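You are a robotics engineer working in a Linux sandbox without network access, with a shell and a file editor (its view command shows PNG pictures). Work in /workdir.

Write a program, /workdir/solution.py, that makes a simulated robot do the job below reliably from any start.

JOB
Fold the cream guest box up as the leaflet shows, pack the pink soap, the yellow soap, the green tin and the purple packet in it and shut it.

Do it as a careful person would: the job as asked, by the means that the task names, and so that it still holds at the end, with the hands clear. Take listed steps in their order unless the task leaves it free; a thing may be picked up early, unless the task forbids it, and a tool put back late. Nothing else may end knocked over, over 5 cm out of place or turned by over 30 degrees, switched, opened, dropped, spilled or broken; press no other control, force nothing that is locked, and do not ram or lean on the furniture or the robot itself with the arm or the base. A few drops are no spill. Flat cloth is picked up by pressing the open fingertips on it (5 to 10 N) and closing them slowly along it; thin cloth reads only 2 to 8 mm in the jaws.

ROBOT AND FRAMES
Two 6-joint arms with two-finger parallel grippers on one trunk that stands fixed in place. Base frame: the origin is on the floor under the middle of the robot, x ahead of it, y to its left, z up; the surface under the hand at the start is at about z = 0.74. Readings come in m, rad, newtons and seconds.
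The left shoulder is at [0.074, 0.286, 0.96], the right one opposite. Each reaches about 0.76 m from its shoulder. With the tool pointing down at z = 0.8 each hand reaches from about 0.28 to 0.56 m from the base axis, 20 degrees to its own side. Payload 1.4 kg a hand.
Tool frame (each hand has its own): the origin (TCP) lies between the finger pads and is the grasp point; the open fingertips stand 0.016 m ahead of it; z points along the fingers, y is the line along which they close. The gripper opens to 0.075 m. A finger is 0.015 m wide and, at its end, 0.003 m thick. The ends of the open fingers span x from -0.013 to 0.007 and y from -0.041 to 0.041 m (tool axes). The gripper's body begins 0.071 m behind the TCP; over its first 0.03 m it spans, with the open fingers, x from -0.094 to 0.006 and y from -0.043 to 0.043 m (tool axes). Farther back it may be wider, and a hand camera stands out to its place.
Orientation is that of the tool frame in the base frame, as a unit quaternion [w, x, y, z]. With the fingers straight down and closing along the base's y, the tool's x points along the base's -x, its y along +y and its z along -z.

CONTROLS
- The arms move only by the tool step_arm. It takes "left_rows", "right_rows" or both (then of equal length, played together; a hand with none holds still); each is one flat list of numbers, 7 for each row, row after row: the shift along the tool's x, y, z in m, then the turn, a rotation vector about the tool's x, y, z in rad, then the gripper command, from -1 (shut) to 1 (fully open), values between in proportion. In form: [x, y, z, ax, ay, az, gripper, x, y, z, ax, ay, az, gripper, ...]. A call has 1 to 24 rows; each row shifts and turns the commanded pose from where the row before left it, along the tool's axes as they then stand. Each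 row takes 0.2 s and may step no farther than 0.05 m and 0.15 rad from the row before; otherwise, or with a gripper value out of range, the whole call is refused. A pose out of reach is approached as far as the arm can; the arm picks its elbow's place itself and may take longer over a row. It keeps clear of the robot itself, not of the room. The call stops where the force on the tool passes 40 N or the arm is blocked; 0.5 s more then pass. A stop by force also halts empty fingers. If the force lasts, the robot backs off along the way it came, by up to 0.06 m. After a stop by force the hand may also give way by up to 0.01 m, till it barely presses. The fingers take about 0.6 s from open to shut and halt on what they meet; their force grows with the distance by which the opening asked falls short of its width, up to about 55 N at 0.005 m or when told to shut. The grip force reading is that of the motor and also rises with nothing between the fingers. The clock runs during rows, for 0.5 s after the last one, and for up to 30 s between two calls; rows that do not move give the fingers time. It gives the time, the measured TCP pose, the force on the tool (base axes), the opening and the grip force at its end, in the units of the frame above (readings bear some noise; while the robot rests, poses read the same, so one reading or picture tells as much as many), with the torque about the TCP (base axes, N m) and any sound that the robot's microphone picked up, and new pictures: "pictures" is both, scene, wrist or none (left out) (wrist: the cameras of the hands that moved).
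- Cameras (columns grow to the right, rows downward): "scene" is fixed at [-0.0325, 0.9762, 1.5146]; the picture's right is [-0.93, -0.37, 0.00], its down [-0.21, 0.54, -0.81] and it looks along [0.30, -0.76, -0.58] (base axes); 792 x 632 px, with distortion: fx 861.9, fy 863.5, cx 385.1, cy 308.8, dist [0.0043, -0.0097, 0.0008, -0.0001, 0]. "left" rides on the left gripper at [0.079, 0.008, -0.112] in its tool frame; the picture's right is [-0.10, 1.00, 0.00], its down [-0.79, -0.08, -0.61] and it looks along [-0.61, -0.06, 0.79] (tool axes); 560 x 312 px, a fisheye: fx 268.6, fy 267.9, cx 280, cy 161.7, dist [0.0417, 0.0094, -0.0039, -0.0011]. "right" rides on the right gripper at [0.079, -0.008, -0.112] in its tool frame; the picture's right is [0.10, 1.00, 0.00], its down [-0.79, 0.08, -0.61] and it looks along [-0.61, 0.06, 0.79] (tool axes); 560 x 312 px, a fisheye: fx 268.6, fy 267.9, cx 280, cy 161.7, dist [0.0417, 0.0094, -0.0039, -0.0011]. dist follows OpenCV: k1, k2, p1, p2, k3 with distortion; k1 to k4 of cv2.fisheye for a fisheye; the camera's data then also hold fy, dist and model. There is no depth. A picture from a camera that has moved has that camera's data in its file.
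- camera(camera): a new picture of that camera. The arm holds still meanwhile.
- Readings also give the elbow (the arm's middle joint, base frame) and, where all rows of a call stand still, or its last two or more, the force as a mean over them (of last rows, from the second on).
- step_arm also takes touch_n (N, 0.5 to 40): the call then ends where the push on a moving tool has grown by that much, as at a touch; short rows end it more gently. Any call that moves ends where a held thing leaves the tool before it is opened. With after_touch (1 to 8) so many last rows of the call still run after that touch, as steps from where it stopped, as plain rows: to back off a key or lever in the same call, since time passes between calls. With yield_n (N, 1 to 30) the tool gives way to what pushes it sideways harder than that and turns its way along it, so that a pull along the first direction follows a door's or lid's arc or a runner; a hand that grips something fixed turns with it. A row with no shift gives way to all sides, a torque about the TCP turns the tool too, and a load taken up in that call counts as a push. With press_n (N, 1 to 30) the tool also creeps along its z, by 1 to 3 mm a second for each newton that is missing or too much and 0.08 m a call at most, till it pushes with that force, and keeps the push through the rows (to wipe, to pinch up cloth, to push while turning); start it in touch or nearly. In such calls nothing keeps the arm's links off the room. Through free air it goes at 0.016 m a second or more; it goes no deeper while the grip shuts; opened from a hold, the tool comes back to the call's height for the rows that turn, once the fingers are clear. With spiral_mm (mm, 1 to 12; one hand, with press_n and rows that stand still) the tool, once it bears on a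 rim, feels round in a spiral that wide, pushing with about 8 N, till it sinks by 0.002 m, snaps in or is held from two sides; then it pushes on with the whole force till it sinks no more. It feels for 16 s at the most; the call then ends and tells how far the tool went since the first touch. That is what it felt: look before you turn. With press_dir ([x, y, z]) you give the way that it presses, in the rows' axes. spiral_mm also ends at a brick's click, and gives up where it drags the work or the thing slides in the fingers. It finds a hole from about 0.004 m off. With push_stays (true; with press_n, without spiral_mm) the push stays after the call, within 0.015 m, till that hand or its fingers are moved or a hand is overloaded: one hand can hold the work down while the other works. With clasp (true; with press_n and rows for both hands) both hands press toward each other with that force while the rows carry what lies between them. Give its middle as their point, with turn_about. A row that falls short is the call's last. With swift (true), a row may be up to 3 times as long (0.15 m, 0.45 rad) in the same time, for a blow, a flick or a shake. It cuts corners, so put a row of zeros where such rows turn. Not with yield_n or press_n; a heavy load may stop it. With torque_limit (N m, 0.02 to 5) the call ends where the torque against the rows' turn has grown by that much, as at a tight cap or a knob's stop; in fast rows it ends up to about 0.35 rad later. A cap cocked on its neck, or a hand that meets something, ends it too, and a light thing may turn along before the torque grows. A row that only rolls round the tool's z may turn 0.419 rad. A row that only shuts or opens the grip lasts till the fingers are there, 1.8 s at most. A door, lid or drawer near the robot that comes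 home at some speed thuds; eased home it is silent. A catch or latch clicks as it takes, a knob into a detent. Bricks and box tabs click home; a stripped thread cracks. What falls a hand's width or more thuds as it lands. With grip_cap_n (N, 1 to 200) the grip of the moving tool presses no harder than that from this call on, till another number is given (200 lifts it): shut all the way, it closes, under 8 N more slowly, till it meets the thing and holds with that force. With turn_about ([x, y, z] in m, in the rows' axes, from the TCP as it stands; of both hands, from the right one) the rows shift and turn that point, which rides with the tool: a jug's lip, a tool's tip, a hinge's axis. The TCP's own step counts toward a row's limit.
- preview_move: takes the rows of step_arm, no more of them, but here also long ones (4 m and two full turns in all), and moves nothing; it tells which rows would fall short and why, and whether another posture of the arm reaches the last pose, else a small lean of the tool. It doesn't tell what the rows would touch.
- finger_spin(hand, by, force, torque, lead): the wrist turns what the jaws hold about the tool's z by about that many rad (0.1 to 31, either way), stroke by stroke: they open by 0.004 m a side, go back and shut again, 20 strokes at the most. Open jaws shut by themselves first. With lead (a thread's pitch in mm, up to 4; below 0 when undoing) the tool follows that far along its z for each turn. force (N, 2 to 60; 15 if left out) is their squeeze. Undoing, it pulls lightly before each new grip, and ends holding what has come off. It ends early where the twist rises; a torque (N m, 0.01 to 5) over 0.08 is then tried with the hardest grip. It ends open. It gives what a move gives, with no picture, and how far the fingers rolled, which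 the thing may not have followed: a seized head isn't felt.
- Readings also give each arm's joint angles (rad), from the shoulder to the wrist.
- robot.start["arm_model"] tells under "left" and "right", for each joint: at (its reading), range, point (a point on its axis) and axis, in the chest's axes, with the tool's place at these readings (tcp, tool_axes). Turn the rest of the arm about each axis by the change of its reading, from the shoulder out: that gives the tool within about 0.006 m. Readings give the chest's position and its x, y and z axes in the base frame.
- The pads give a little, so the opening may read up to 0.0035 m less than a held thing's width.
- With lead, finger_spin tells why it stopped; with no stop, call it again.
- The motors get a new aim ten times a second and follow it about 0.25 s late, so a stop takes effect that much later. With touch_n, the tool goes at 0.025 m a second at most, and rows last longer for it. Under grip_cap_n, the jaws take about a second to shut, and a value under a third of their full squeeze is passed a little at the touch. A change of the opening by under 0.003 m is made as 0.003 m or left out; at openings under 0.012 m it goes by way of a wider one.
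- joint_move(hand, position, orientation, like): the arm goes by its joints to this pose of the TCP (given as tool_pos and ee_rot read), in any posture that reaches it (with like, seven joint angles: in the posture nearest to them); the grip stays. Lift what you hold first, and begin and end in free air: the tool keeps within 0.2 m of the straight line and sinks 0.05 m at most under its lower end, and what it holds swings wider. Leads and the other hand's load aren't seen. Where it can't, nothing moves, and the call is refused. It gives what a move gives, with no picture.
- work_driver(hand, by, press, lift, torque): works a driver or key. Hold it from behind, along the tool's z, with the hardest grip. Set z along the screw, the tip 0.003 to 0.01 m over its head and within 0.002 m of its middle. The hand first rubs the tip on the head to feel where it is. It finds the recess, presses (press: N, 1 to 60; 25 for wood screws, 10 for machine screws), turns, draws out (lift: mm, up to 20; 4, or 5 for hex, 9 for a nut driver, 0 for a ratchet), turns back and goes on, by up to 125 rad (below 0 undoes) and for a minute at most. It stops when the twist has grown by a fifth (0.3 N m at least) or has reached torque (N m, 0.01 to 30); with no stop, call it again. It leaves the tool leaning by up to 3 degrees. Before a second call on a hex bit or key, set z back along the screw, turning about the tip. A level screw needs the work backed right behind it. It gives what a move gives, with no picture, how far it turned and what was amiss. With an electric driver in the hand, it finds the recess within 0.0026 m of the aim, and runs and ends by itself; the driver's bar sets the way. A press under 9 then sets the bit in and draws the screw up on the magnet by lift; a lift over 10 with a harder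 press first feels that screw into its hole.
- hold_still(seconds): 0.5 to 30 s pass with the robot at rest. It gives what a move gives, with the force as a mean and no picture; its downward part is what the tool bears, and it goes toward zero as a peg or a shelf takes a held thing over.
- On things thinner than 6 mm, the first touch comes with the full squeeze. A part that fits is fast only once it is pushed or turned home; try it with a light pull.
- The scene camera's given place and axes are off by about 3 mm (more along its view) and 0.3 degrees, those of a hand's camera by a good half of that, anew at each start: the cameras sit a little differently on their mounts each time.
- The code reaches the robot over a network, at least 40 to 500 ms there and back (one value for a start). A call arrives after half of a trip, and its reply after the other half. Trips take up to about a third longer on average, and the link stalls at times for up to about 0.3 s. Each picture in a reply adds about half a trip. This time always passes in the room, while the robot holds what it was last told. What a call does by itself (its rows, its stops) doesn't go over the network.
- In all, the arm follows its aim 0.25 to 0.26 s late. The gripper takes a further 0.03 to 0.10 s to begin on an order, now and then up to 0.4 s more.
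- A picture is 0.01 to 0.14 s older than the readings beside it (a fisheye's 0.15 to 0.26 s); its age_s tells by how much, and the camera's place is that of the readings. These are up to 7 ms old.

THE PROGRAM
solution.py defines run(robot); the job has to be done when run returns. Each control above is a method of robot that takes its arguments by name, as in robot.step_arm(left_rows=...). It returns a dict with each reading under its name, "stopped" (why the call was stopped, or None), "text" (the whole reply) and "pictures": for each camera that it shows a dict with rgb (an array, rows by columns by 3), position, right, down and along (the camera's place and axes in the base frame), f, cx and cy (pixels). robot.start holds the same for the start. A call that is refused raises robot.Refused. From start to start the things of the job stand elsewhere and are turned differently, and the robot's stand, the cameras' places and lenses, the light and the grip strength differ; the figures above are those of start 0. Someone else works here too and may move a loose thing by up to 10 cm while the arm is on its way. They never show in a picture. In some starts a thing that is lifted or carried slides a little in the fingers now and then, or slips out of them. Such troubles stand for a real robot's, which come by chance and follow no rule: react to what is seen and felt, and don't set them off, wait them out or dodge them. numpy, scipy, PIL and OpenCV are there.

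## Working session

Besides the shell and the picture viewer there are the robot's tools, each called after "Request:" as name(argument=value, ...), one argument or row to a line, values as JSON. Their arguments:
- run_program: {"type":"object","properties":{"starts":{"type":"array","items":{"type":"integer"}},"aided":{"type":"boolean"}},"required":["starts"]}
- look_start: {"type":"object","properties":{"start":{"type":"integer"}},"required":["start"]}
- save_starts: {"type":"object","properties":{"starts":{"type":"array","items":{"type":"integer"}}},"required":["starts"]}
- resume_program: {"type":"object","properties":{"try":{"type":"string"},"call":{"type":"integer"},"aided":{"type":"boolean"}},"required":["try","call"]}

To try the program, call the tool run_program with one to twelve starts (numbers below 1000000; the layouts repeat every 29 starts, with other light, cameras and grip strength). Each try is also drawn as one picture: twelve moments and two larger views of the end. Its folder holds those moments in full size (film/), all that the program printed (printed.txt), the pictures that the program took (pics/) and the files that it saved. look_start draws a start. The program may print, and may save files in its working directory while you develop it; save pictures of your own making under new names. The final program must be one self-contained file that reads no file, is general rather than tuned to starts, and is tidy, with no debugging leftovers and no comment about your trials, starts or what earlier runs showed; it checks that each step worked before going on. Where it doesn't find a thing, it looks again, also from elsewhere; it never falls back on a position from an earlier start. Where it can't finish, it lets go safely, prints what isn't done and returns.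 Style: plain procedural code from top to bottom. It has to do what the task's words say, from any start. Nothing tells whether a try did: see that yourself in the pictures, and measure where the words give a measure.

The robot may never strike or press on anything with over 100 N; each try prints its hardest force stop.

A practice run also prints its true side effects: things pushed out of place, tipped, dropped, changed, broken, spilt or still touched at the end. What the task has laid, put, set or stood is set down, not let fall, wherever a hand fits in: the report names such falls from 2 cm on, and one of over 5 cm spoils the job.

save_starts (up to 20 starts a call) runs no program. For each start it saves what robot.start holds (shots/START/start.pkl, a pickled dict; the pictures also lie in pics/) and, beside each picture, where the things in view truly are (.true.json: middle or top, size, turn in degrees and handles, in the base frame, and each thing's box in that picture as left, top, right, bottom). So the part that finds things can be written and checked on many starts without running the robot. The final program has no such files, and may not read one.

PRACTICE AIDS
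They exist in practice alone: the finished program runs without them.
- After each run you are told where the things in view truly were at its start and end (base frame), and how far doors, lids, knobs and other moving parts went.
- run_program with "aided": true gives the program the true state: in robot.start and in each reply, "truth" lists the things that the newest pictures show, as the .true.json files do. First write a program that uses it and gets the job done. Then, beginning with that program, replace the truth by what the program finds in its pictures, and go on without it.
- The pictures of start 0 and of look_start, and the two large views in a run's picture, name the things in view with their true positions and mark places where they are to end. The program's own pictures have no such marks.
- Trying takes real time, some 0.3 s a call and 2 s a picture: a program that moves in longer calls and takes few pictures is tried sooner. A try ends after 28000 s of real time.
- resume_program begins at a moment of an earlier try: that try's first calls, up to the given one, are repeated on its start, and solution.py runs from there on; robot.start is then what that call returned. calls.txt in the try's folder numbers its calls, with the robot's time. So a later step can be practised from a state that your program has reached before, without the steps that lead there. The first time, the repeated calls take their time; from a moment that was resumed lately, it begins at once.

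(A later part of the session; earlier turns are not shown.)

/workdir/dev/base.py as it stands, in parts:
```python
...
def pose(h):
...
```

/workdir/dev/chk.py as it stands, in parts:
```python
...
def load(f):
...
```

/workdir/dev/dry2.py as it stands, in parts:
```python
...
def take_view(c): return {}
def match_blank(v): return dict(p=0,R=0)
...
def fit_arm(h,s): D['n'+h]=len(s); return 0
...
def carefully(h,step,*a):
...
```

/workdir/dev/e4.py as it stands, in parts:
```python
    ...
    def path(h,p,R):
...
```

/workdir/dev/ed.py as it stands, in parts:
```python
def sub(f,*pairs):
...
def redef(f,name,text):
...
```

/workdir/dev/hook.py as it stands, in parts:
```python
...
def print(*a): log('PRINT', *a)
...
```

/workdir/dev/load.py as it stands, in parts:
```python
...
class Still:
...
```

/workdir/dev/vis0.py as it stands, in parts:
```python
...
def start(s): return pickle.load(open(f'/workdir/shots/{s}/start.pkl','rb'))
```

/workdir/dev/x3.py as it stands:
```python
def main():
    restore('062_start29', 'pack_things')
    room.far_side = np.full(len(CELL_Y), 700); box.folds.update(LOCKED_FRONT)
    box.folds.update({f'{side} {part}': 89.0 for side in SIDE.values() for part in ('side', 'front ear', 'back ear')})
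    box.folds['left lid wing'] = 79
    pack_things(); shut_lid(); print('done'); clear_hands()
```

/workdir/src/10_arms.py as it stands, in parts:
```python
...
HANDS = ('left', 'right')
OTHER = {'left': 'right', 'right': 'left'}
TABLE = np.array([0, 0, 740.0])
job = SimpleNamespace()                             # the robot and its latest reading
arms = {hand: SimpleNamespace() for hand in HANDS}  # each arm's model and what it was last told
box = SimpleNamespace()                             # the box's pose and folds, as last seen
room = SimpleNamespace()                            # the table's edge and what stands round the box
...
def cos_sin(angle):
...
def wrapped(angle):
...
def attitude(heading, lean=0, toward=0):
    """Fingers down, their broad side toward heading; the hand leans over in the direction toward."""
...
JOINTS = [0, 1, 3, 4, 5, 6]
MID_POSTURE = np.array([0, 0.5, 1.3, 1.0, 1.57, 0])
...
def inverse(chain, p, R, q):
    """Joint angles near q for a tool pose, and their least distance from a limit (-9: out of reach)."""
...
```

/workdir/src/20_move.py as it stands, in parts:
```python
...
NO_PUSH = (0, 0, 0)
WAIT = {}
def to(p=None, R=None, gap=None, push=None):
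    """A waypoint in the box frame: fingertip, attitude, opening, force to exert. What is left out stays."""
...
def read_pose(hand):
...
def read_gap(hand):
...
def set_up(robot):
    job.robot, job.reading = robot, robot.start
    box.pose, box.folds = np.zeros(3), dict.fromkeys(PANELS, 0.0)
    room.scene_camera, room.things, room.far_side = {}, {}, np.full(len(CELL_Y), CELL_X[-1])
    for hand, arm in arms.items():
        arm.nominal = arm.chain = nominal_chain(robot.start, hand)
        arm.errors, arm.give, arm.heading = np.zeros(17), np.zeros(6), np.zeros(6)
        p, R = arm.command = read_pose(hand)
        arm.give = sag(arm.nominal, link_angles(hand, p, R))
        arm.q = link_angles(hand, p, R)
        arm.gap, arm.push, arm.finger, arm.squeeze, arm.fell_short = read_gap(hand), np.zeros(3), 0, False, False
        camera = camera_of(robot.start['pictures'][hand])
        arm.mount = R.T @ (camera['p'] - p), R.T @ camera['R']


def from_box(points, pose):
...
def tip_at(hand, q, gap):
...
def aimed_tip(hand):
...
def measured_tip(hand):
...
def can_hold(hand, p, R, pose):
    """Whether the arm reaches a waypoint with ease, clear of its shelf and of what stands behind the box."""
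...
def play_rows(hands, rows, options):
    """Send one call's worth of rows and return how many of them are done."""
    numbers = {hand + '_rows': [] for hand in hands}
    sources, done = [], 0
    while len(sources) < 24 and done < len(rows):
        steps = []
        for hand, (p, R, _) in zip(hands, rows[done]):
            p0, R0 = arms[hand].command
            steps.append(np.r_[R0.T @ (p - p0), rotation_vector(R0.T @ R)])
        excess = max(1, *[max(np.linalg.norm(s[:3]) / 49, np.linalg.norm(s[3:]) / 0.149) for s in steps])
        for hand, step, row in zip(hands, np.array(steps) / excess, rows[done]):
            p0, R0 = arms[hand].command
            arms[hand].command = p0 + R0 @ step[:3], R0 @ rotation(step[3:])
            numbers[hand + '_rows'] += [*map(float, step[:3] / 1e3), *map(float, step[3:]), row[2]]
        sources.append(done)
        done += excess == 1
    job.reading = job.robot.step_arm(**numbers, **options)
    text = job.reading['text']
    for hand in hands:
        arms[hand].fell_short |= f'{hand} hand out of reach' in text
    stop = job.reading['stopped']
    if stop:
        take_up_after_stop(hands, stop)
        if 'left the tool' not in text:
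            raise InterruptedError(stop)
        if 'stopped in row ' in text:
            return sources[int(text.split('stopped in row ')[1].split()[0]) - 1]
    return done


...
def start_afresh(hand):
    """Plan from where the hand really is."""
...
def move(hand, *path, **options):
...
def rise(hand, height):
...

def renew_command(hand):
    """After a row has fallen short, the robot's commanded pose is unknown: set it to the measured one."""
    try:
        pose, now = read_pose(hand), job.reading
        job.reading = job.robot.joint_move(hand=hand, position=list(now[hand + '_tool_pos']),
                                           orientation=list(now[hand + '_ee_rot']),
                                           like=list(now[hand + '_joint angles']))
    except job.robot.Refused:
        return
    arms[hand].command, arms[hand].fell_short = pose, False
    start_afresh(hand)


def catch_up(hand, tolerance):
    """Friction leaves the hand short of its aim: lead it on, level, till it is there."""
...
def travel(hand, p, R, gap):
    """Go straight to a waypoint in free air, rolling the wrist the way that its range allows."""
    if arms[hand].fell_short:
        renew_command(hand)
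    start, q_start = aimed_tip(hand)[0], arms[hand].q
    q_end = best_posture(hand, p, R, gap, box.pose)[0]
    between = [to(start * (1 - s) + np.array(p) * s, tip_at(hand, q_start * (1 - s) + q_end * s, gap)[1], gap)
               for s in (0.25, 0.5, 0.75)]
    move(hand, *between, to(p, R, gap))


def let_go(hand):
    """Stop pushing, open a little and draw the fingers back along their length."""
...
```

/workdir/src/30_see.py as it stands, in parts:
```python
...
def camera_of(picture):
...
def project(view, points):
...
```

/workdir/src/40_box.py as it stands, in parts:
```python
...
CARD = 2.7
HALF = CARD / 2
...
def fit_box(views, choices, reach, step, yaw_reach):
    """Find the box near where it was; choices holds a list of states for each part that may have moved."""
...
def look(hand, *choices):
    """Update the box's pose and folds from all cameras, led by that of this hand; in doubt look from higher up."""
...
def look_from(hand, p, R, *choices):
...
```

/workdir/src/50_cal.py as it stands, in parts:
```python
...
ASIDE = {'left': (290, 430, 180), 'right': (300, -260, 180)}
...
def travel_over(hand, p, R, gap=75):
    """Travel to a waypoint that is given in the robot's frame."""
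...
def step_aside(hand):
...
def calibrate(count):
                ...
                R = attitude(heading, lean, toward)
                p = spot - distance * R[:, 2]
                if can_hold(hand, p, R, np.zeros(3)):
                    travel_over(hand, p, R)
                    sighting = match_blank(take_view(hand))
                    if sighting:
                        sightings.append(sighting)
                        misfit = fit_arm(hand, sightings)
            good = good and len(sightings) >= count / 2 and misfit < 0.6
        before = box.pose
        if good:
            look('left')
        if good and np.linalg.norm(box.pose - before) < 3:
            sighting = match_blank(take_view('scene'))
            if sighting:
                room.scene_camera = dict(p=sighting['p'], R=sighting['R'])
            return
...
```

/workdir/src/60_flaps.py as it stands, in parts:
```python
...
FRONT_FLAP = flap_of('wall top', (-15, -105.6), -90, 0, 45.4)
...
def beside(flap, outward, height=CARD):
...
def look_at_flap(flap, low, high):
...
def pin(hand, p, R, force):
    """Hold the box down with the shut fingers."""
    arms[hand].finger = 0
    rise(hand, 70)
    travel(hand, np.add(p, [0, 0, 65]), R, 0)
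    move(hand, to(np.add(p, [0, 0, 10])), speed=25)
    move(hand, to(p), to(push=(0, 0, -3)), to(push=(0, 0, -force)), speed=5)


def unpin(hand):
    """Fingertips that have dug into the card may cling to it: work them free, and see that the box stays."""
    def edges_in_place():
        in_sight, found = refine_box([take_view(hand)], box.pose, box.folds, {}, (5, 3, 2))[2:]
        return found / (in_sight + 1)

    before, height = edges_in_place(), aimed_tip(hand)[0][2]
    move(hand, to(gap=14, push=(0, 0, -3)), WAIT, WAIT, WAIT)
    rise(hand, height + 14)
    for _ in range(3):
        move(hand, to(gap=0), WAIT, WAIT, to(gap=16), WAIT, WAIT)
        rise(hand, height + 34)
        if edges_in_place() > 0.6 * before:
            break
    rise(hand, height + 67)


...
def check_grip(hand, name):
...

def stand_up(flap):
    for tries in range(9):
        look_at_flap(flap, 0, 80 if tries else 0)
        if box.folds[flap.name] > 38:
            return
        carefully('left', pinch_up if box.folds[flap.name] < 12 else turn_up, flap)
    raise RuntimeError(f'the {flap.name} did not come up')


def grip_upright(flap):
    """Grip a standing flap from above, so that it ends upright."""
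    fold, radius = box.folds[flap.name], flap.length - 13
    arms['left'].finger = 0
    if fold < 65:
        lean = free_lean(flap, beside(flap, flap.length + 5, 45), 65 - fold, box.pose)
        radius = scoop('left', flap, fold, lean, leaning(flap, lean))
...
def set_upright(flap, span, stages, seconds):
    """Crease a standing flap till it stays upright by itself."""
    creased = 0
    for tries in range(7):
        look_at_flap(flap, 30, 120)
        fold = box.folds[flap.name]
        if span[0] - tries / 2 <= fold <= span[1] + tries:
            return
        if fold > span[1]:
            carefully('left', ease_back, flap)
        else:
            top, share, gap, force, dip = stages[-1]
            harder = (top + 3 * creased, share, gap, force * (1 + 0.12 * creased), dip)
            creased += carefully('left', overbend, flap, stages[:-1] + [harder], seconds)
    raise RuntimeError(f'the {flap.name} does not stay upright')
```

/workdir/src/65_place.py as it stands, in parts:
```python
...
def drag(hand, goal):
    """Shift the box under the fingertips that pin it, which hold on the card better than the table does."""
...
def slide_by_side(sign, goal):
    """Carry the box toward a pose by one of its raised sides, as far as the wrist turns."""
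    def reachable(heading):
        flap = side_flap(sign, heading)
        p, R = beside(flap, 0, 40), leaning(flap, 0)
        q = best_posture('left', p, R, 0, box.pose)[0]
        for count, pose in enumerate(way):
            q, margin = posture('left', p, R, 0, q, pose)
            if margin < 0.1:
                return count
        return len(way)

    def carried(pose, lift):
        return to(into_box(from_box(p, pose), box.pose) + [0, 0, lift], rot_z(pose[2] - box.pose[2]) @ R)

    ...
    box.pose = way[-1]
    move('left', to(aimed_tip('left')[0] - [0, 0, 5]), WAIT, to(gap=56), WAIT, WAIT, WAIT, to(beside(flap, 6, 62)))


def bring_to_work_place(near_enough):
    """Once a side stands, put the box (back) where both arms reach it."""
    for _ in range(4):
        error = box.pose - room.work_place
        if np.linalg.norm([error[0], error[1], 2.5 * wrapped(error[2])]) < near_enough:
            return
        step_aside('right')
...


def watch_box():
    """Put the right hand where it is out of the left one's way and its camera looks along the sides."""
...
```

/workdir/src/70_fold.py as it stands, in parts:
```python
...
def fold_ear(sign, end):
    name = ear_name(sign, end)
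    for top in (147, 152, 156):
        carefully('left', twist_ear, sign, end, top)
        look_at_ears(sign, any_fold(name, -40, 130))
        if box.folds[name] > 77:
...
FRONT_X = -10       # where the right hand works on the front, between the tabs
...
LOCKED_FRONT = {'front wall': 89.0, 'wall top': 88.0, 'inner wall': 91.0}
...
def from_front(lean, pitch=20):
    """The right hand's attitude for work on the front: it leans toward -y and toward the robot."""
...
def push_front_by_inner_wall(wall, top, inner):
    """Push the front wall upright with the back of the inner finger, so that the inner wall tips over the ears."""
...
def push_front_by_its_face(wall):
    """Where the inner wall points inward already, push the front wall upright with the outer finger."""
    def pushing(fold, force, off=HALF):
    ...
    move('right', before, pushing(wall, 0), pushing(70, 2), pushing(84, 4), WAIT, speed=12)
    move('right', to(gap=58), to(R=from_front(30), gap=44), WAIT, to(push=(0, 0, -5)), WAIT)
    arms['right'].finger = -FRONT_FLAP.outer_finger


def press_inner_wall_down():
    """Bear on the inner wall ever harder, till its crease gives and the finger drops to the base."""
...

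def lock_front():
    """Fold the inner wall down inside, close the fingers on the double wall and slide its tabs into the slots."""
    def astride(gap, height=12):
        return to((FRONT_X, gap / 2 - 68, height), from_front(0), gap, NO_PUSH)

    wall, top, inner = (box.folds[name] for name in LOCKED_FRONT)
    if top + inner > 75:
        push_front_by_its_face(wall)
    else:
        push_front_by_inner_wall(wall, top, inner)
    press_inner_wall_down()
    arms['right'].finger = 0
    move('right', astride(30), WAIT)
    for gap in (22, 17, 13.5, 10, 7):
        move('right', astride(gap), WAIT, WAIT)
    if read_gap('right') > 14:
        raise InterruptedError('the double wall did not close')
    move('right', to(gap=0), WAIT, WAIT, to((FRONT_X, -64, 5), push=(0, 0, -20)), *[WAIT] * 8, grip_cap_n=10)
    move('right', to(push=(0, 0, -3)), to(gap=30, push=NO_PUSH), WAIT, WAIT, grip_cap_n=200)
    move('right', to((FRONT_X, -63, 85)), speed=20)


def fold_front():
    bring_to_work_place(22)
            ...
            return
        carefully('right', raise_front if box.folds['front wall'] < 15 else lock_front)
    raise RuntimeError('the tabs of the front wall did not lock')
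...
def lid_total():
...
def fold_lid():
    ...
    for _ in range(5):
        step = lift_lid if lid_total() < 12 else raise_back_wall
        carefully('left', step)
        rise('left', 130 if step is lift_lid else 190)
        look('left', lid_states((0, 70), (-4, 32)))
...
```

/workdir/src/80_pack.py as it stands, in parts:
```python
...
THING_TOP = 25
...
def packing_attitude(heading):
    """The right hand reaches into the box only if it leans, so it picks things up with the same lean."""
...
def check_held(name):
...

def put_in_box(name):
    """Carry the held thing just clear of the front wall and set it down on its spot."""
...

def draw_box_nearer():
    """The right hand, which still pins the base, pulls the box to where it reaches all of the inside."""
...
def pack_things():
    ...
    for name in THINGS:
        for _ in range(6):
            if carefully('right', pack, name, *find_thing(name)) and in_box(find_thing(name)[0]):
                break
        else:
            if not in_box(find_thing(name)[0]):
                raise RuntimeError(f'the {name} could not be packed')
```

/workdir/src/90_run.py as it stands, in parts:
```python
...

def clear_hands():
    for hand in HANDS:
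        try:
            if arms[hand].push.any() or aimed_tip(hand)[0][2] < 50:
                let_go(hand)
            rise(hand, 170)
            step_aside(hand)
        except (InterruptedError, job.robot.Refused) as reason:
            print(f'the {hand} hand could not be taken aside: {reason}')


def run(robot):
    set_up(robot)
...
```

```bash
cd /workdir && cat src/30_see.py; cat dev/load.py | head -40
```

```text
# ---------------------------------------------------------------------------------- pictures

DIRECTIONS = 12     # edge directions that are told apart


def camera_of(picture):
    return dict(p=1e3 * np.array(picture['position']) - TABLE,
                R=Rotation.from_matrix(np.array([picture[k] for k in ('right', 'down', 'along')]).T).as_matrix(),
                focal=np.array([picture['f'], picture['fy']]), centre=np.array([picture['cx'], picture['cy']]),
                dist=picture['dist'], fisheye=picture['model'] == 'fisheye', rgb=picture['rgb'])


def project(view, points):
    x, y, z = np.moveaxis((points - view['p']) @ view['R'], -1, 0)
    k = view['dist']
    if view['fisheye']:
        radius = np.hypot(x, y) + 1e-9
        angle = np.minimum(np.arctan2(radius, z), 1.6)
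        a2 = angle * angle
        scale = angle * (1 + a2 * (k[0] + a2 * (k[1] + a2 * (k[2] + a2 * k[3])))) / radius
        u, v = x * scale, y * scale
    else:
        x, y = np.clip([x, y] / np.maximum(z, 1), -1.5, 1.5)
        r2 = x * x + y * y
        scale = 1 + r2 * (k[0] + r2 * (k[1] + r2 * k[4]))
        u = x * scale + 2 * k[2] * x * y + k[3] * (r2 + 2 * x * x)
        v = y * scale + 2 * k[3] * x * y + k[2] * (r2 + 2 * y * y)
    return np.stack([u, v], -1) * view['focal'] + view['centre']


def turned(view, vector):
    return dict(view, R=view['R'] @ rotation(vector))


def hand_camera(hand, q, errors):
    """Where a hand's camera truly is, given the arm's errors; the last six are those of the mount."""
    p, R = forward(corrected_chain(arms[hand].nominal, errors), q)[:2]
    offset, axes = arms[hand].mount
    return dict(p=p + R @ (offset + errors[11:14]), R=R @ axes @ rotation(errors[14:17]))


def robot_mask(view, camera):
    """True where the robot itself is in the picture."""
    parts = [np.array([[x, y, z, 6] for x in (-80, 160) for y in (y0, y0 + 43) for z in (60, 120)])
             for y0 in range(-430, 430, 43)]
    for hand, arm in arms.items():
        q = link_angles(hand, *read_pose(hand))
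        own = arm_parts(arm.chain, q, read_gap(hand))
        if hand == camera:
            parts += [part * [1, 1, 1, 1.6] + [0, 0, 0, 1] for part in own[:3]]
        else:
            joints = forward(arm.chain, q)[2]
            own += [np.vstack([own[3][0], own[6], own[7][-1]]), np.vstack([own[7][0], own[8]]),
                    row_of_balls(joints[1], joints[2], 45, 4)]
            parts += [part + [0, 0, 0, 8] for part in own]
    mask = np.zeros(view['rgb'].shape[:2], np.uint8)
    around = unit(np.array(list(np.ndindex(3, 3, 3))) - 1.0)
    for part in parts:
        points = (part[:, None, :3] + part[:, None, 3:] * around).reshape(-1, 3)
        points = points[unit(points - view['p']) @ view['R'][:, 2] > 0.1]
        if len(points):
            cv2.fillConvexPoly(mask, cv2.convexHull(project(view, points).round().astype(np.int32)), 1)
    mask[:4] = mask[-4:] = mask[:, :4] = mask[:, -4:] = 1
    return mask > 0


def edge_maps(rgb):
    """How clearly (0 to 1) a sharp edge runs through each pixel, for each direction of its normal."""
    picture = rgb.astype(np.float32)
    rows, columns = np.mgrid[-4:5, -4:5]
    maps = []
    for angle in np.arange(DIRECTIONS) * 180 / DIRECTIONS:
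        c, s = cos_sin(angle)
        across, along = columns * c + rows * s, rows * c - columns * s
        kernel = across * np.exp(-across ** 2 / 1.3 - along ** 2 / 10)
        step = cv2.filter2D(picture, -1, 2 * kernel / abs(kernel).sum())
        step = np.sqrt(cv2.transform(step * step, np.full((1, 3), 1 / 3)))
        maps.append(np.maximum(step - cv2.GaussianBlur(step, (0, 0), 2.5), 0))
    maps = np.array(maps)
    strongest = maps.max(0)
    floor = 2 + 3 * np.percentile(strongest, 40)
    return maps / (cv2.GaussianBlur(cv2.dilate(strongest, np.ones((5, 5))), (0, 0), 1.5) + floor).astype(np.float32)


def take_view(camera):
    """A new picture, with the camera's true pose, the picture's edges and what the robot hides."""
    view = camera_of(job.robot.camera(camera=camera)['pictures'][camera])
    if camera in arms:
        offset, axes = arms[camera].mount
        R = view['R'] @ axes.T
        view['q'] = link_angles(camera, view['p'] - R @ offset, R)
        view.update(hand_camera(camera, view['q'], arms[camera].errors))
    else:
        view.update(room.scene_camera)
    return dict(view, hidden=robot_mask(view, camera), edges=edge_maps(view['rgb']))


def pixel_index(view, pixels):
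    height, width = view['hidden'].shape
    return (np.clip(pixels[..., 1] + 0.5, 0, height - 1).astype(int),
            np.clip(pixels[..., 0] + 0.5, 0, width - 1).astype(int))


def edge_pixels(view, points, tangents):
    """Where points on edges show, their normals, the edge map that holds them and how much they count."""
    pixels = project(view, points)
    along = project(view, points + tangents) - pixels
    length = np.hypot(along[..., 0], along[..., 1]) + 1e-9
    normals = along[..., ::-1] * [1, -1] / length[..., None]
    layer = np.round(np.arctan2(normals[..., 1], normals[..., 0]) / np.pi * DIRECTIONS).astype(int) % DIRECTIONS
    return pixels, normals, layer, np.minimum(length, 1) * ~view['hidden'][pixel_index(view, pixels)]


def widened(view, width):
    """The view with a reward for edges up to width pixels away, and a penalty where there is none."""
    disc = cv2.getStructuringElement(cv2.MORPH_ELLIPSE, (2 * (width // 2) + 1,) * 2)
    near = np.array([cv2.GaussianBlur(cv2.dilate(e * e, disc), (0, 0), 0.5 * width) for e in view['edges']])
    clutter = cv2.blur(near.mean(0), (8 * width + 1,) * 2)
    return dict(view, reward=near - clutter - 0.08)


def edge_reward(view, points, tangents):
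    pixels, _, layer, share = edge_pixels(view, points, tangents)
    return (view['reward'][(layer, *pixel_index(view, pixels))] * share).sum(-1)


def nearest_edges(view, points, tangents, reach):
    """For each point the edge found across it: its pixel, its normal and how clear it is."""
    pixels, normals, layer, share = edge_pixels(view, points, tangents)
    steps = np.arange(-reach - 1.5, reach + 1.6, 0.5)
    line = pixels[:, None] + steps[:, None] * normals[:, None]
    where = [np.broadcast_to(layer[:, None], line.shape[:2]), line[..., 1], line[..., 0]]
    profile = map_coordinates(view['edges'], where, order=1) ** 2
    peak = (profile * np.exp(-(steps / reach) ** 2) * (abs(steps) <= reach)).argmax(1)
    weight = profile ** 2 * (abs(steps - steps[peak, None]) <= 1.5) + 1e-12
    offset = weight @ steps / weight.sum(1)
    return pixels + offset[:, None] * normals, normals, profile[np.arange(len(peak)), peak] * share


def robust_fit(misfit, weights, x, expected, spread, tolerance):
    """One linearised fit of x that plays down misfits beyond tolerance and keeps x near what is expected."""
    start = misfit(x)
    J = np.stack([(misfit(x + 1e-3 * step) - start) * 1e3 for step in np.diag(spread)], 1)
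    change = np.zeros(len(x))
    for _ in range(8):
        weighted = J.T * weights / (1 + ((start + J @ change) / tolerance) ** 2)
        change = np.linalg.solve(weighted @ J + np.eye(len(x)), (expected - x) / spread - weighted @ start)
    return x + change * spread
import sys,glob,pickle,json,time,os
sys.path.insert(0,'/workdir/dev')
from vis0 import start,truth
for _f in sorted(glob.glob('/workdir/src/*.py')): exec(compile(open(_f).read(),_f,'exec'))
np.set_printoptions(precision=1,suppress=True,linewidth=200)
def draw(view,pose=None,folds=None,z=2,crop=True,mask=True):
    im=view['rgb'][...,::-1].copy()
    if mask: cv2.drawContours(im,cv2.findContours(view['hidden'].astype(np.uint8),cv2.RETR_LIST,cv2.CHAIN_APPROX_SIMPLE)[0],-1,(255,0,255),1)
    im=cv2.resize(im,None,fx=z,fy=z,interpolation=cv2.INTER_CUBIC)
    if pose is not None:
        P,T,ch=edges_in_sight(view,pose,folds); u=project(view,P); f,n,c=nearest_edges(view,P,T,2); ok=(c>.2)&(np.linalg.norm(f-u,axis=1)<1)
        for p,o in zip(u,ok): cv2.circle(im,tuple(((p+.5)*z*4-2).astype(int)),4,(0,200,0) if o else (0,0,255),-1,cv2.LINE_AA,2)
        if crop and not view['fisheye']:
            c=(u.min(0)+u.max(0))/2*z; im=cv2.resize(cv2.getRectSubPix(im,(448*z,250*z),tuple(map(float,c))),(560*z,312*z))
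    return im
def sheet(ims,cols,w,name='/workdir/v/a.jpg'):
    h=int(w*ims[0].shape[0]/ims[0].shape[1]); ims=[cv2.resize(i,(w,h),interpolation=cv2.INTER_AREA) for i in ims]; ims+=[0*ims[0]]*(-len(ims)%cols)
    cv2.imwrite(name,np.vstack([np.hstack(ims[i:i+cols]) for i in range(0,len(ims),cols)]))
class Still:
    def __init__(s,st): s.start=st; s.r=st
    def camera(s,camera): return s.r
```

Request:
save_starts(
  starts=[60,70,75],
)

```text
shots/60: start.pkl, pics/000_scene.true.json, pics/000_right.true.json, pics/000_left.true.json
shots/70: start.pkl, pics/000_scene.true.json, pics/000_right.true.json, pics/000_left.true.json
shots/75: start.pkl, pics/000_scene.true.json, pics/000_right.true.json, pics/000_left.true.json
```

```bash
cd /workdir && cat > dev/rc.py <<'EOF'
# rc.py run start first last: replay calibration pictures
exec(open('dev/load.py').read())
run,n,lo,hi=sys.argv[1],int(sys.argv[2]),int(sys.argv[3]),int(sys.argv[4])
st=start(n); rb=Still(st); set_up(rb)
def view_of(f):
    cam=f.split('_')[-1][:-4]; d=json.load(open(f[:-4]+'.json')); d['rgb']=cv2.imread(f)[...,::-1].copy()
    rb.r={'pictures':{cam:d}}
    if cam in arms:
        v=camera_of(d); o,a=arms[cam].mount; R=v['R']@a.T; p=v['p']-R@o
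        x,y,z,w=Rotation.from_matrix(R).as_quat(); job.reading=dict(st)
        q=max([inverse(arms[cam].nominal,p,R,MID_POSTURE+[0,0,0,0,0,r]) for r in (-1.2,1.2)],key=lambda t:t[1])[0]
        J=np.zeros(7); J[JOINTS]=q
        job.reading.update({cam+'_tool_pos':(p+TABLE)/1e3,cam+'_ee_rot':[w,x,y,z],cam+'_joint angles':J})
        o=OTHER[cam]; R=attitude(0); p=np.array(ASIDE[o])+[0,0,16.]; x,y,z,w=Rotation.from_matrix(R).as_quat()
        job.reading.update({o+'_tool_pos':(p+TABLE)/1e3,o+'_ee_rot':[w,x,y,z]})
    return cam,take_view(cam)
if __name__=='__main__':
    fs=sorted(glob.glob(f'runs/{run}_start{n}/pics/*.png'))
    _,v=view_of([f for f in fs if '001_scene' in f][0]); box.pose=np.array([450.,140,0]); box.pose=fit_box([v],(),220,10,180).pose; print(box.pose)
    S={h:[] for h in HANDS}; ims=[]
    for f in fs:
        k=int(os.path.basename(f)[:3])
        if lo<=k<=hi and 'scene' not in f:
            cam,v=view_of(f); s=match_blank(v)
            if s:
                S[cam].append(s); own=np.median(abs(((project(s,s['points'])-s['pixels'])*s['normals']).sum(1)))
                print(k,cam,len(s['points']),'own %.2f all %.2f'%(own,fit_arm(cam,S[cam])))
            else: print(k,cam,None)
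    for h in HANDS: print(h,np.r_[arms[h].errors[:6]*1e3,arms[h].errors[6:9],arms[h].errors[9:11]*1e3,arms[h].errors[11:14],arms[h].errors[14:]*1e3])
EOF
export OMP_NUM_THREADS=1 OPENBLAS_NUM_THREADS=1; python3 dev/rc.py 064 75 2 24; python3 dev/rc.py 064 75 92 140; grep -h CAL runs/06[24]*/log.txt
```

```text
[331.2 205.9 -14.4]
5 right 231 own 0.15 all 0.15
7 right 180 own 0.17 all 0.59
10 right 239 own 0.14 all 0.44
12 right 224 own 0.13 all 0.47
16 left 162 own 0.11 all 0.13
19 left 122 own 0.06 all 0.23
21 left 158 own 0.15 all 0.48
24 left 117 own 0.08 all 0.69
left [ -7.1   1.9   8.8  18.7 -33.    0.8  11.1   3.2  -0.3   4.8 -10.7  -2.1  -0.8   0.1  -3.1   0.3   0.6]
right [  4.   -4.1  -8.   -6.2  16.5 -40.7   0.7  -4.6  -0.2  -3.5   4.9   1.1  -0.1  -0.3  -0.1   0.3   0.1]
[331.2 205.9 -14.4]
92 right 237 own 0.18 all 0.17
94 right 182 own 0.17 all 0.44
96 right 239 own 0.13 all 0.39
99 right 219 own 0.15 all 0.50
101 right 225 own 0.15 all 0.48
103 right 228 own 0.11 all 0.57
107 right 174 own 0.15 all 0.59
109 right 195 own 0.12 all 0.64
112 right 175 own 0.07 all 0.66
115 right 140 own 0.08 all 0.68
118 left 162 own 0.11 all 0.14
121 left 124 own 0.06 all 0.29
123 left 158 own 0.14 all 0.48
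125 left 113 own 0.09 all 0.72
128 left 124 own 0.12 all 0.83
130 left 102 own 0.08 all 0.82
132 left 183 own 0.13 all 0.73
134 left 132 own 0.09 all 0.71
138 left 95 own 0.09 all 0.71
140 left 143 own 0.08 all 0.83
left [ -3.5 -10.4  15.6  18.9 -22.3  17.3  13.7   0.8  -1.3  -0.8   4.1  -3.7  -0.1  -3.1  -3.3   1.4   0.9]
right [  5.4 -16.1   2.4  -6.8  25.  -45.6   1.2  -0.8  -2.   -2.1  13.    1.5  -0.3  -1.8  -1.2   1.4   1. ]
70 CAL l n3 res0.16 r n4 res0.48 -0.2,-0.2,-0.4 1.4,-0.2,0.3
168 CAL l n8 res0.41 r n9 res0.41 -0.3,1.1,-3.0 1.8,0.6,-0.5
40 CAL l n3 res0.34 r n4 res0.26 -1.9,-0.6,-0.3 0.7,0.4,0.0
210 CAL l n7 res0.26 r n9 res0.33 -2.2,-0.6,-1.1 0.3,0.9,-0.2
41 CAL l n3 res0.25 r n4 res0.23 -1.3,-0.2,0.6 1.4,-0.7,-0.1
171 CAL l n7 res0.22 r n10 res0.29 -1.8,-0.0,-0.0 1.8,-1.1,-0.4
37 CAL l n4 res0.34 r n4 res0.36 -0.1,-0.7,-0.2 -1.1,0.8,-0.5
124 CAL l n9 res0.48 r n10 res0.43 -0.4,-0.0,-2.2 -0.8,1.4,-2.1
34 CAL l n3 res0.27 r n4 res0.32 0.8,-0.9,-0.6 -0.7,1.3,-0.4
137 CAL l n8 res0.38 r n9 res0.25 1.4,0.9,-3.6 -0.0,1.3,-1.4
35 CAL l n3 res0.35 r n4 res0.35 -1.0,0.2,0.1 1.1,-0.2,-1.1
204 CAL l n7 res0.38 r n9 res0.55 -1.1,0.6,-1.8 0.9,0.3,-2.3
34 CAL l n3 res0.28 r n4 res0.42 -1.4,-1.3,-0.2 2.1,-0.2,0.2
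137 CAL l n8 res0.52 r n9 res0.53 -1.7,-1.3,-1.6 1.7,-0.7,-1.2
38 CAL l n3 res0.34 r n4 res0.35 -1.6,0.6,0.1 1.7,0.3,-0.3
152 CAL l n8 res0.38 r n9 res0.34 -3.6,1.2,0.1 2.5,-0.1,-1.4
37 CAL l n3 res0.20 r n4 res0.43 -1.2,-0.1,-0.0 0.9,0.9,-0.5
147 CAL l n8 res0.36 r n10 res0.40 -1.7,0.0,-0.3 2.0,0.9,-1.8
35 CAL l n3 res0.16 r n4 res0.34 -0.2,-0.2,0.0 -0.5,0.5,-0.1
135 CAL l n7 res0.42 r n10 res0.53 -0.5,0.5,-1.0 -0.1,0.2,-1.2
38 CAL l n4 res0.20 r n4 res0.32 0.3,-1.1,-1.2 1.4,-0.6,-0.9
120 CAL l n8 res0.44 r n10 res0.59 -0.3,-0.2,-3.5 2.1,-0.7,-2.8
118 CAL l n4 res0.53 r n4 res0.45 -2.4,-0.5,0.2 0.8,0.2,-0.8
35 CAL l n3 res0.30 r n4 res0.24 -1.3,-1.6,0.2 1.1,0.4,0.4
137 CAL l n8 res0.47 r n9 res0.47 -1.2,-0.9,-0.5 2.1,0.4,-1.4
```

```bash
cd /workdir && cat dev/ed.py && cat > /tmp/e1.py <<'EOF'
exec(open('dev/ed.py').read())
sub('20_move', ("""        arm.gap, arm.push, arm.finger, arm.squeeze, arm.fell_short = read_gap(hand), np.zeros(3), 0, False, False
""", """        arm.gap, arm.push, arm.finger, arm.pinning = read_gap(hand), np.zeros(3), 0, None
        arm.squeeze = arm.astray = False
"""),
("""        arms[hand].fell_short |= f'{hand} hand out of reach' in text
    stop = job.reading['stopped']
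    if stop:
        take_up_after_stop(hands, stop)
        if 'left the tool' not in text:
            raise InterruptedError(stop)
        if 'stopped in row ' in text:
            return sources[int(text.split('stopped in row ')[1].split()[0]) - 1]
    return done
""", """        arms[hand].astray |= f'{hand} hand out of reach' in text
    stop = job.reading['stopped']
    if stop and 'left the tool' in text:    # as card does all the time, while it folds
        if 'stopped in row ' in text:
            done = sources[int(text.split('stopped in row ')[1].split()[0]) - 1]
        take_up_after_stop({hand: row[:2] for hand, row in zip(hands, rows[min(done, len(rows) - 1)])})
    elif stop:
        take_up_after_stop({hand: read_pose(hand) for hand in hands})
        raise InterruptedError(stop.split(';')[0])
    return done
"""),
("""    if arms[hand].fell_short:
        renew_command(hand)
""", """    if arms[hand].astray and set_command(hand, read_pose(hand)):
        start_afresh(hand)
"""))
redef('20_move', 'renew_command', '')
redef('20_move', 'take_up_after_stop', '''def set_command(hand, pose):
    """Tell the robot outright which pose the motors are to aim at; tell whether it took the order."""
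    x, y, z, w = Rotation.from_matrix(pose[1]).as_quat()
    try:
        job.reading = job.robot.joint_move(hand=hand, position=((pose[0] + TABLE) / 1e3).tolist(),
                                           orientation=[w, x, y, z], like=list(job.reading[hand + '_joint angles']))
    except job.robot.Refused:
        arms[hand].astray = True
        return False
    arms[hand].astray = bool(job.reading['stopped'])
    arms[hand].command = read_pose(hand) if arms[hand].astray else pose
    return not arms[hand].astray


def take_up_after_stop(moving):
    """A stop makes both hands slack: give the resting one its command again, and the moving ones these poses."""
    poses = {**{hand: arms[hand].command for hand in HANDS if hand not in moving}, **moving}
    for _ in range(3):
        for hand in HANDS:
            arms[hand].command = read_pose(hand)
        if all([set_command(hand, pose) for hand, pose in poses.items()]):
            return
'''
)
sub('50_cal', ("misfit < 0.6", "misfit < 1.5"))
sub('60_flaps', ("""    move(hand, to(p), to(push=(0, 0, -3)), to(push=(0, 0, -force)), speed=5)
""", """    move(hand, to(p), to(push=(0, 0, -3)), to(push=(0, 0, -force)), speed=5)
    arms[hand].pinning = p, R, force
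"""), ("""    before, height = edges_in_place(), aimed_tip(hand)[0][2]
""", """    arms[hand].pinning = None
    before, height = edges_in_place(), aimed_tip(hand)[0][2]
"""), ("""        fold = box.folds[flap.name]
        if span[0] - tries / 2 <= fold <= span[1] + tries:
            return
""", """        fold = box.folds[flap.name]
        if span[0] - tries / 2 <= fold <= span[1] + tries:
            return
        check_pin()
"""))
redef('60_flaps', 'scoop', '''def felt_weight(hand):
    """The upward force on a hand."""
    return job.reading[hand + '_wrist_force'][2]


def scoop(hand, flap, fold, lean, R):
    """Slip the outer finger under a flap's raised edge and grip its faces; tell how far from the hinge."""
    def under(clear, height):
        return beside(flap, edge[0] + (height - edge[1]) * np.tan(np.radians(lean)) + clear, height)

    def shut(lifted):
        return to(beside(flap, *(flap.length * cos_sin(lifted) - bite * cos_sin(90 - lean) + [0, HALF])), gap=0)

    arms[hand].finger = flap.outer_finger
    edge = flap.length * cos_sin(fold) + HALF * cos_sin(fold - 90) + [0, HALF]
    bite = np.clip((edge[1] - 2) / cos_sin(lean)[0], 4, 13)
    low = max(2, edge[1] - bite * cos_sin(lean)[0])
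    touching = max(9, bite / np.tan(np.radians(max(30, fold + lean))))
    travel(hand, under(8, edge[1] + 30), R, max(26, touching + 18))
    move(hand, to(under(8, low + 7)), speed=20)
    if low < 6:     # feel for the table: the fingertip has to pass just above it
        for height in (1.5, -0.5, -2.5):
            move(hand, to(under(10, height)), WAIT, speed=4)
            if felt_weight(hand) > 4:
                break
        low = max(low - 2, measured_tip(hand)[2] + 0.1 * max(0, felt_weight(hand))) + 2
    for extra in (0, 1.5, 3):
        move(hand, to(under(8, low + extra + 0.5)), WAIT, to(under(-4, low + extra)), WAIT, speed=5)
        if felt_weight(hand) < 6:
            break
    move(hand, to(gap=touching), WAIT, shut((2 * fold + 90 - lean) / 3), WAIT, shut(90 - lean), WAIT, WAIT)
    check_grip(hand, flap.name)
    return flap.length - bite
''')
redef('60_flaps', 'stand_up', '''def stand_up(flap):
    least = 12      # from this fold on, a finger gets under the edge
    for tries in range(14):
        look_at_flap(flap, 0, 80 if tries else 0)
        fold = box.folds[flap.name]
        if fold > 38:
            return
        check_pin()
        if fold < least:
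            carefully('left', pinch_up, flap)
            least = 12
        elif not carefully('left', turn_up, flap):
            least += 7
    raise RuntimeError(f'the {flap.name} did not come up')
''')
sub('65_place', ("""    move('left', to(aimed_tip('left')[0] - [0, 0, 5]), WAIT, to(gap=56), WAIT, WAIT, WAIT, to(beside(flap, 6, 62)))
""", """    move('left', to(aimed_tip('left')[0] - [0, 0, 5]), WAIT, to(gap=56 if box.folds[flap.name] < 75 else 24),
         WAIT, WAIT, WAIT, to(beside(flap, 6, 62)))
"""), ('''def bring_to_work_place(near_enough):
    """Once a side stands, put the box (back) where both arms reach it."""
    for _ in range(4):
        error = box.pose - room.work_place
        if np.linalg.norm([error[0], error[1], 2.5 * wrapped(error[2])]) < near_enough:
''', '''def off_place():
    x, y, yaw = box.pose - room.work_place
    return np.linalg.norm([x, y, 2.5 * wrapped(yaw)])


def bring_to_work_place(near_enough):
    """Once a side stands, put the box (back) where both arms reach it."""
    for _ in range(6):
        if off_place() < near_enough:
'''), ('''def watch_box():''', '''def check_pin():
    """If the box has slid while a hand held it down, put it back and pin it anew."""
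    for hand in HANDS:
        details = arms[hand].pinning
        if details and (off_place() > 50 or np.linalg.norm((measured_tip(hand) - details[0])[:2]) > 18):
            unpin(hand)
            bring_to_work_place(25)
            pin(hand, *details)


def watch_box():'''))
sub('70_fold', ("""    for top in (147, 152, 156):
""", """    for top in (147, 152, 156):
        check_pin()
"""), ("""        carefully('right', raise_front if""", """        check_pin()
        carefully('right', raise_front if"""),
("""    move('right', to(gap=58), to(R=from_front(30), gap=44), WAIT, to(push=(0, 0, -5)), WAIT)
    arms['right'].finger = -FRONT_FLAP.outer_finger
""", """    move('right', to(gap=56), to(gap=40), to((FRONT_X, -68, 24), from_front(20), 38), WAIT,
         to((FRONT_X, -68, 21), from_front(0), 32, (0, 2.5, -3)), to((FRONT_X, -68, 12), gap=29), WAIT, speed=5, turn=5)
"""), ('''"""Where the inner wall points inward already, push the front wall upright with the outer finger."""''',
'''"""Where the inner wall is creased already, the outer finger pushes the front up and the inner one it down."""'''),
("""        step = lift_lid if lid_total() < 12 else raise_back_wall
""", """        step = lift_lid if lid_total() < 12 else raise_back_wall
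        check_pin()
"""))
redef('70_fold', 'lock_front', '''def lock_front():
    """Fold the inner wall down inside, close the fingers on the double wall and slide its tabs into the slots."""
    def astride(gap, height=12, force=0):
        return to((FRONT_X, max(gap, 9) / 2 - 68, height), from_front(0), gap, (0, 0, -force))

    wall, top, inner = (box.folds[name] for name in LOCKED_FRONT)
    if top + inner > 75:
        push_front_by_its_face(wall)
    else:
        push_front_by_inner_wall(wall, top, inner)
        press_inner_wall_down()
    arms['right'].finger = 0
    move('right', astride(30), WAIT)
    for gap in (22, 17.5, 13.7, 10, 6):
        move('right', astride(gap), WAIT, WAIT)
        if read_gap('right') > gap + 9:
            raise InterruptedError('the double wall did not close')
    for height in (12, 6):      # as the squeeze eases, the pads slip down and take the inner wall along
        move('right', to(gap=6 if read_gap('right') < 10.5 else 2), WAIT, WAIT, WAIT)
        move('right', astride(arms['right'].gap, height, 16), WAIT, to(gap=10), WAIT, WAIT, WAIT)
    move('right', to(gap=14), WAIT, to(push=NO_PUSH), to(gap=30), WAIT, WAIT)
    move('right', to((FRONT_X, -63, 85)), speed=20)
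''')
redef('80_pack', 'put_in_box', '''def set_down(name, height):
    move('right', to(np.r_[aimed_tip('right')[0][:2], height]), WAIT, WAIT, speed=7)
    check_held(name)
    arms['right'].squeeze = False
    move('right', to(gap=read_gap('right') + 10), WAIT, WAIT, WAIT, grip_cap_n=200)
    p, R = aimed_tip('right')
    move('right', to(p + [0, 0, 38] - 20 * R[:, 2]), speed=12)


def put_in_box(name):
    """Carry the held thing just clear of the front wall and set it down on its spot."""
    x, y = THINGS[name].spot
    picked_at, gap = arms['right'].q, arms['right'].gap
    move('right', to(np.r_[aimed_tip('right')[0][:2], CARRY_HEIGHT]), speed=15)
    move('right', to((x, y, CARRY_HEIGHT), packing_attitude(90)), WAIT, speed=22, turn=6)
    check_held(name)
    look('right')
    if off_place() > 40:
        p, R = tip_at('right', picked_at, gap)
        move('right', to(np.r_[p[:2], CARRY_HEIGHT], R), WAIT, speed=22, turn=6)
        set_down(name, p[2] - 2)
        raise InterruptedError('the box has been moved')
    move('right', to((x, y, CARRY_HEIGHT), packing_attitude(90)), to((x, y, 36)), WAIT, speed=12)
    catch_up('right', 1.5)
    check_held(name)
    room.things[name] = from_box((x, y, THING_TOP), box.pose)
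    set_down(name, CARD + 4)
''')
redef('80_pack', 'draw_box_nearer', '''def stand_by():
    """The left hand waits behind the lid."""
    rise('left', 150)
    travel_over('left', room.work_place + [0, 280, 200], attitude(-75, 25, 105))


def draw_box_nearer():
    """The right hand, which still pins the base, pulls the box to where it reaches all of the inside."""
    x, y, _ = room.work_place
    room.work_place = np.array([np.clip(room.near_edge + 92, min(x, 370), x), y - 70, 0])
    stand_by()
    drag('right', room.work_place)
    look_from('right', (0, -20, 90), packing_attitude(90))
''')
sub('80_pack', ("""        for _ in range(6):
            if carefully""", """        for _ in range(6):
            if off_place() > 30:
                bring_to_work_place(20)
                stand_by()
            if carefully"""))
redef('90_run', 'clear_hands', '''def clear_hands():
    for hand in HANDS:
        try:
            if arms[hand].push.any() or aimed_tip(hand)[0][2] < 50:
                let_go(hand)
            (x, y, _), R = aimed_tip(hand)
            if can_hold(hand, (x, y, 170), R, box.pose):
                rise(hand, 170)
            step_aside(hand)
        except (InterruptedError, job.robot.Refused) as reason:
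            print(f'the {hand} hand could not be taken aside: {reason}')
''')
EOF
python3 /tmp/e1.py; sed -n 1,70p src/80_pack.py; cat src/85_shut.py
```

```text
def sub(f,*pairs):
    f='/workdir/'+f; s=open(f).read()
    for a,b in pairs:
        assert s.count(a)==1,(f,a,s.count(a)); s=s.replace(a,b)
    open(f,'w').write(s)
def redef(f,name,text):
    import re
    f='/workdir/'+f; s=open(f).read(); i=s.index('\ndef '+name+'(')+1; m=re.compile(r'\n\n\n(?=\S)|\n*\Z').search(s,i)
    open(f,'w').write(s[:i]+text.strip('\n')+s[m.start():] if text else s[:i-3]+s[m.start():])


# ---------------------------------------------------------------------------------- packing

# Colours are in L*a*b*. Each thing has its own spot in the box, with room for the fingers beside it.
THINGS = {'pink soap': SimpleNamespace(colour=(76, 16, 5), size=(43, 43), spot=(-43, 29)),
          'yellow soap': SimpleNamespace(colour=(76, -2, 42), size=(43, 43), spot=(-25, -23)),
          'green tin': SimpleNamespace(colour=(66, -27, 21), size=(42, 42), spot=(15, 29)),
          'purple packet': SimpleNamespace(colour=(68, 15, -13), size=(50, 34), spot=(44, -21))}
BACKGROUND = {'tray': (37, 18, 22), 'sheen on the tray': (60, 14, 18), 'card': (83, 1, 13),
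              'shaded card': (52, 4, 22), 'table': (65, 0, 3), 'wood': (75, 9, 31), 'white': (98, 0, 3),
              'black': (10, 3, 2), 'side of the packet': (15, 12, -8)}
THING_TOP = 25
GRIP_HEIGHT = 10        # of the fingertips, which are then 5 above the foot of a thing on the tray
FINE_CELLS = np.array([[(x, y, THING_TOP) for y in range(-440, 360, 2)] for x in range(160, 700, 2)])


def likeness(view, name):
    """How surely (0 to 1) each pixel has the colour of this thing."""
    lab = cv2.cvtColor(cv2.GaussianBlur(view['rgb'].astype(np.float32) / 255, (0, 0), 0.8), cv2.COLOR_RGB2Lab)
    colours = np.float32([thing.colour for thing in THINGS.values()] + list(BACKGROUND.values()))
    distance = (((lab[:, :, None] - colours) * np.float32([0.3, 1, 1])) ** 2).sum(-1)
    weights = np.exp((distance.min(-1, keepdims=True) - distance) / 80)
    return weights[..., list(THINGS).index(name)] / weights.sum(-1) * ~view['hidden']


def template(size, yaw):
    """A thing seen from above: its own colour along its rim, round a label, and other colours outside."""
    x, y = np.einsum('ji,jkl->ikl', rot_z(yaw)[:2, :2], np.mgrid[-42:43:2, -42:43:2])
    if size[0] == size[1]:
        outside = np.hypot(x, y) - size[0] / 2
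    else:
        outside = np.maximum(abs(x) - size[0] / 2, abs(y) - size[1] / 2)
    rim, around = np.clip(2 - abs(outside + 3.5) / 2, 0, 1), np.clip(2.5 - abs(outside - 6) / 2, 0, 1)
    return rim / rim.sum() - around / around.sum()


def find_in_view(view, name):
    """Where a thing lies in the robot's frame and how it is turned, or None."""
    size = THINGS[name].size
    plan = cv2.remap(likeness(view, name), project(view, FINE_CELLS).astype(np.float32), None, cv2.INTER_LINEAR)
    yaws = range(0, 1 if size[0] == size[1] else 180, 5)
    scores = np.array([cv2.filter2D(plan, -1, template(size, yaw)) for yaw in yaws])
    turn, *cell = np.unravel_index(scores.argmax(), scores.shape)
    if scores.max() < 0.28:
        return None
    near = np.linalg.norm(FINE_CELLS - FINE_CELLS[tuple(cell)], axis=-1) < 12
    weights = np.maximum(scores[turn][near] - 0.85 * scores.max(), 0)
    return weights @ FINE_CELLS[near] / weights.sum(), yaws[turn]


def view_from_above(place):
    """A picture from the right hand, with its camera about over a place in the robot's frame."""
    away = (place - arms['right'].chain['points'][0]) * [1, 1, 0]
    bearing = np.degrees(np.arctan2(away[1], away[0]))
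    for beyond in sorted(range(-200, 90, 15), key=abs):
        p = place * [1, 1, 0] + beyond * unit(away) + [0, 0, 125]
        if can_hold('right', p, attitude(bearing), np.zeros(3)):
            travel_over('right', p, attitude(bearing))
            break
    return take_view('right')


def find_thing(name):
    """Look for a thing where it was last seen, then all over the table, and measure it from above."""
    def views():
        if name in room.things:
            yield view_from_above(room.things[name])
        yield take_view('scene')
        for x, y in ((270, -220), (420, -170), box.pose[:2], (540, -280), (540, -50), (260, -60), (400, 200)):


# ---------------------------------------------------------------------------------- shutting

TUCK_TOTAL = 155    # of back wall and lid: the flap's edge then hangs just over the front wall


def pushing_lid(wall, total, force, extra=NO_PUSH):
    """The left fingertip on the lid's back, or the finger against its top edge while it leans back."""
    p = on_lid(wall, total, 65, -HALF)
    p[1] = max(p[1], on_lid(wall, total, 124.5)[1]) + 1
    return to(p, attitude(0, min(25, 27 - 0.6 * (total - TUCK_TOTAL)), 90), 74, lid_push(total, force) + extra)


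def lower_lid():
    """Push the lid over from behind, while the right hand backs the box up at its front wall."""
    def pushed(total):
        share = min(1, (total - start) / 45)
        force = share if total - lid < 90 else 2.6
        return pushing_lid(min(90, total - lid - 4 * share), total, force, (0, 0, -0.3 * force))

    lid, start = box.folds['lid'], min(lid_total(), 130)
    arms['right'].finger = 0
    rise('right', 75)
    travel('right', (0, -95, 60), from_front(38), 0)
    move('right', to((0, -78, 32)), WAIT, to((0, -69, 32)), WAIT, speed=10)
    arms['left'].finger = -LID_FLAP.outer_finger
    first = pushed(start)
    top = on_lid(start - lid, start, 150)[2] + 20
    rise('left', top)
    travel('left', (0, first['p'][1] + 50, top), first['R'], 74)
    move('left', to(first['p'] + [0, 40, 0]))
    move('left', first, speed=12)
    way = [pushed(total) for total in np.linspace(start, 137, 11)[1:]]
    backing = [to(push=-point['push'] * [0, 1, 0]) for point in way]
    move_together({'left': way + [WAIT], 'right': backing + [WAIT]}, speed=10)
    move_together({'left': [pushing_lid(90, TUCK_TOTAL, 2.6), WAIT], 'right': [to(push=(0, 1, 0)), WAIT]}, speed=6)
    if measured_tip('left')[2] > 79:
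        raise InterruptedError('a wing does not go in')
    move('right', to(push=NO_PUSH), to((0, -125, 45)))


def tuck_flap():
    """Bend the springy flap in with the right fingertips, and lower it behind the front wall with the lid."""
    def bending(total, fold, force, off=0):
        along, out = (np.r_[0, cos_sin(total + fold - turn)] for turn in (0, 90))
        p = on_lid(box.folds['back wall'], total, 123.1) + 22 * along + (HALF + off) * out
        return to(p + [0, -2, -0.6], from_front(17, 8), 0, (0, force, 0))

    def together(total, fold, force):
        move_together({'left': [pushing_lid(90, total, 2.6, (0, -0.6 * force, -0.1 * force)), WAIT],
                       'right': [bending(total, fold, force), WAIT]}, speed=5)

    move('left', pushing_lid(90, TUCK_TOTAL, 2.6), WAIT, speed=6)
    look_from('right', *FRONT_VIEW, lid_states((80, 95), (54, 84)), any_fold('lid flap', 20, 100))
    total, fold = lid_total(), box.folds['lid flap']
    bent_enough = measured_tip('left')[1] - bending(total, 99, 0)['p'][1]
    travel('right', bending(total, fold, 0, 35)['p'], from_front(17, 8), 0)
    move('right', bending(total, fold, 0, 8), WAIT, speed=15)
    move('right', bending(total, fold, 0), WAIT, speed=4)
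    for force in range(2, 11):
        together(TUCK_TOTAL, min(104, fold + 9 * force), force)
        if (measured_tip('left') - measured_tip('right'))[1] < bent_enough:
            break
    for total in (162, 167, 172):
        together(total, 102, force)
    if measured_tip('left')[2] > 55:
        raise InterruptedError('the lid flap does not go in')
    move_together({'left': [pushing_lid(90, 175, 2.6, (0, 0, -2)), WAIT],
                   'right': [to(aimed_tip('right')[0] + [0, 0, 4], push=NO_PUSH), to((0, -90, 60))]})


def press_lid_home():
    move('left', pushing_lid(90, 183, 7), WAIT, speed=5)
    job.reading = job.robot.hold_still(seconds=15)


def shut_lid():
    for _ in range(3):
        if carefully('right', lower_lid) and any(carefully('right', tuck_flap) for _ in range(3)):
            press_lid_home()
        move('left', to(push=NO_PUSH), to(measured_tip('left') + [0, 125, 110]), speed=15)
        job.reading = job.robot.hold_still(seconds=4)
        look_from('right', *FRONT_VIEW, lid_states((33, 90), (5, 102)), any_fold('lid flap', 40, 110))
        if lid_total() > 174:
            return
    raise RuntimeError('the lid does not stay shut')Traceback (most recent call last):
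  File "/tmp/e1.py", line 2, in <module>
    sub('20_move', ("""        arm.gap, arm.push, arm.finger, arm.squeeze, arm.fell_short = read_gap(hand), np.zeros(3), 0, False, False
    ~~~^^^^^^^^^^^^^^^^^^^^^^^^^^^^^^^^^^^^^^^^^^^^^^^^^^^^^^^^^^^^^^^^^^^^^^^^^^^^^^^^^^^^^^^^^^^^^^^^^^^^^^^^^^^^^^^^^^^^^^^^^^^^^^^^^
    """, """        arm.gap, arm.push, arm.finger, arm.pinning = read_gap(hand), np.zeros(3), 0, None
    ^^^^^^^^^^^^^^^^^^^^^^^^^^^^^^^^^^^^^^^^^^^^^^^^^^^^^^^^^^^^^^^^^^^^^^^^^^^^^^^^^^^^^^^^^^^^^^^^^
    ...<25 lines>...
            start_afresh(hand)
            ^^^^^^^^^^^^^^^^^^
    """))
    ^^^^^
  File "<string>", line 2, in sub
FileNotFoundError: [Errno 2] No such file or directory: '/workdir/20_move'
```

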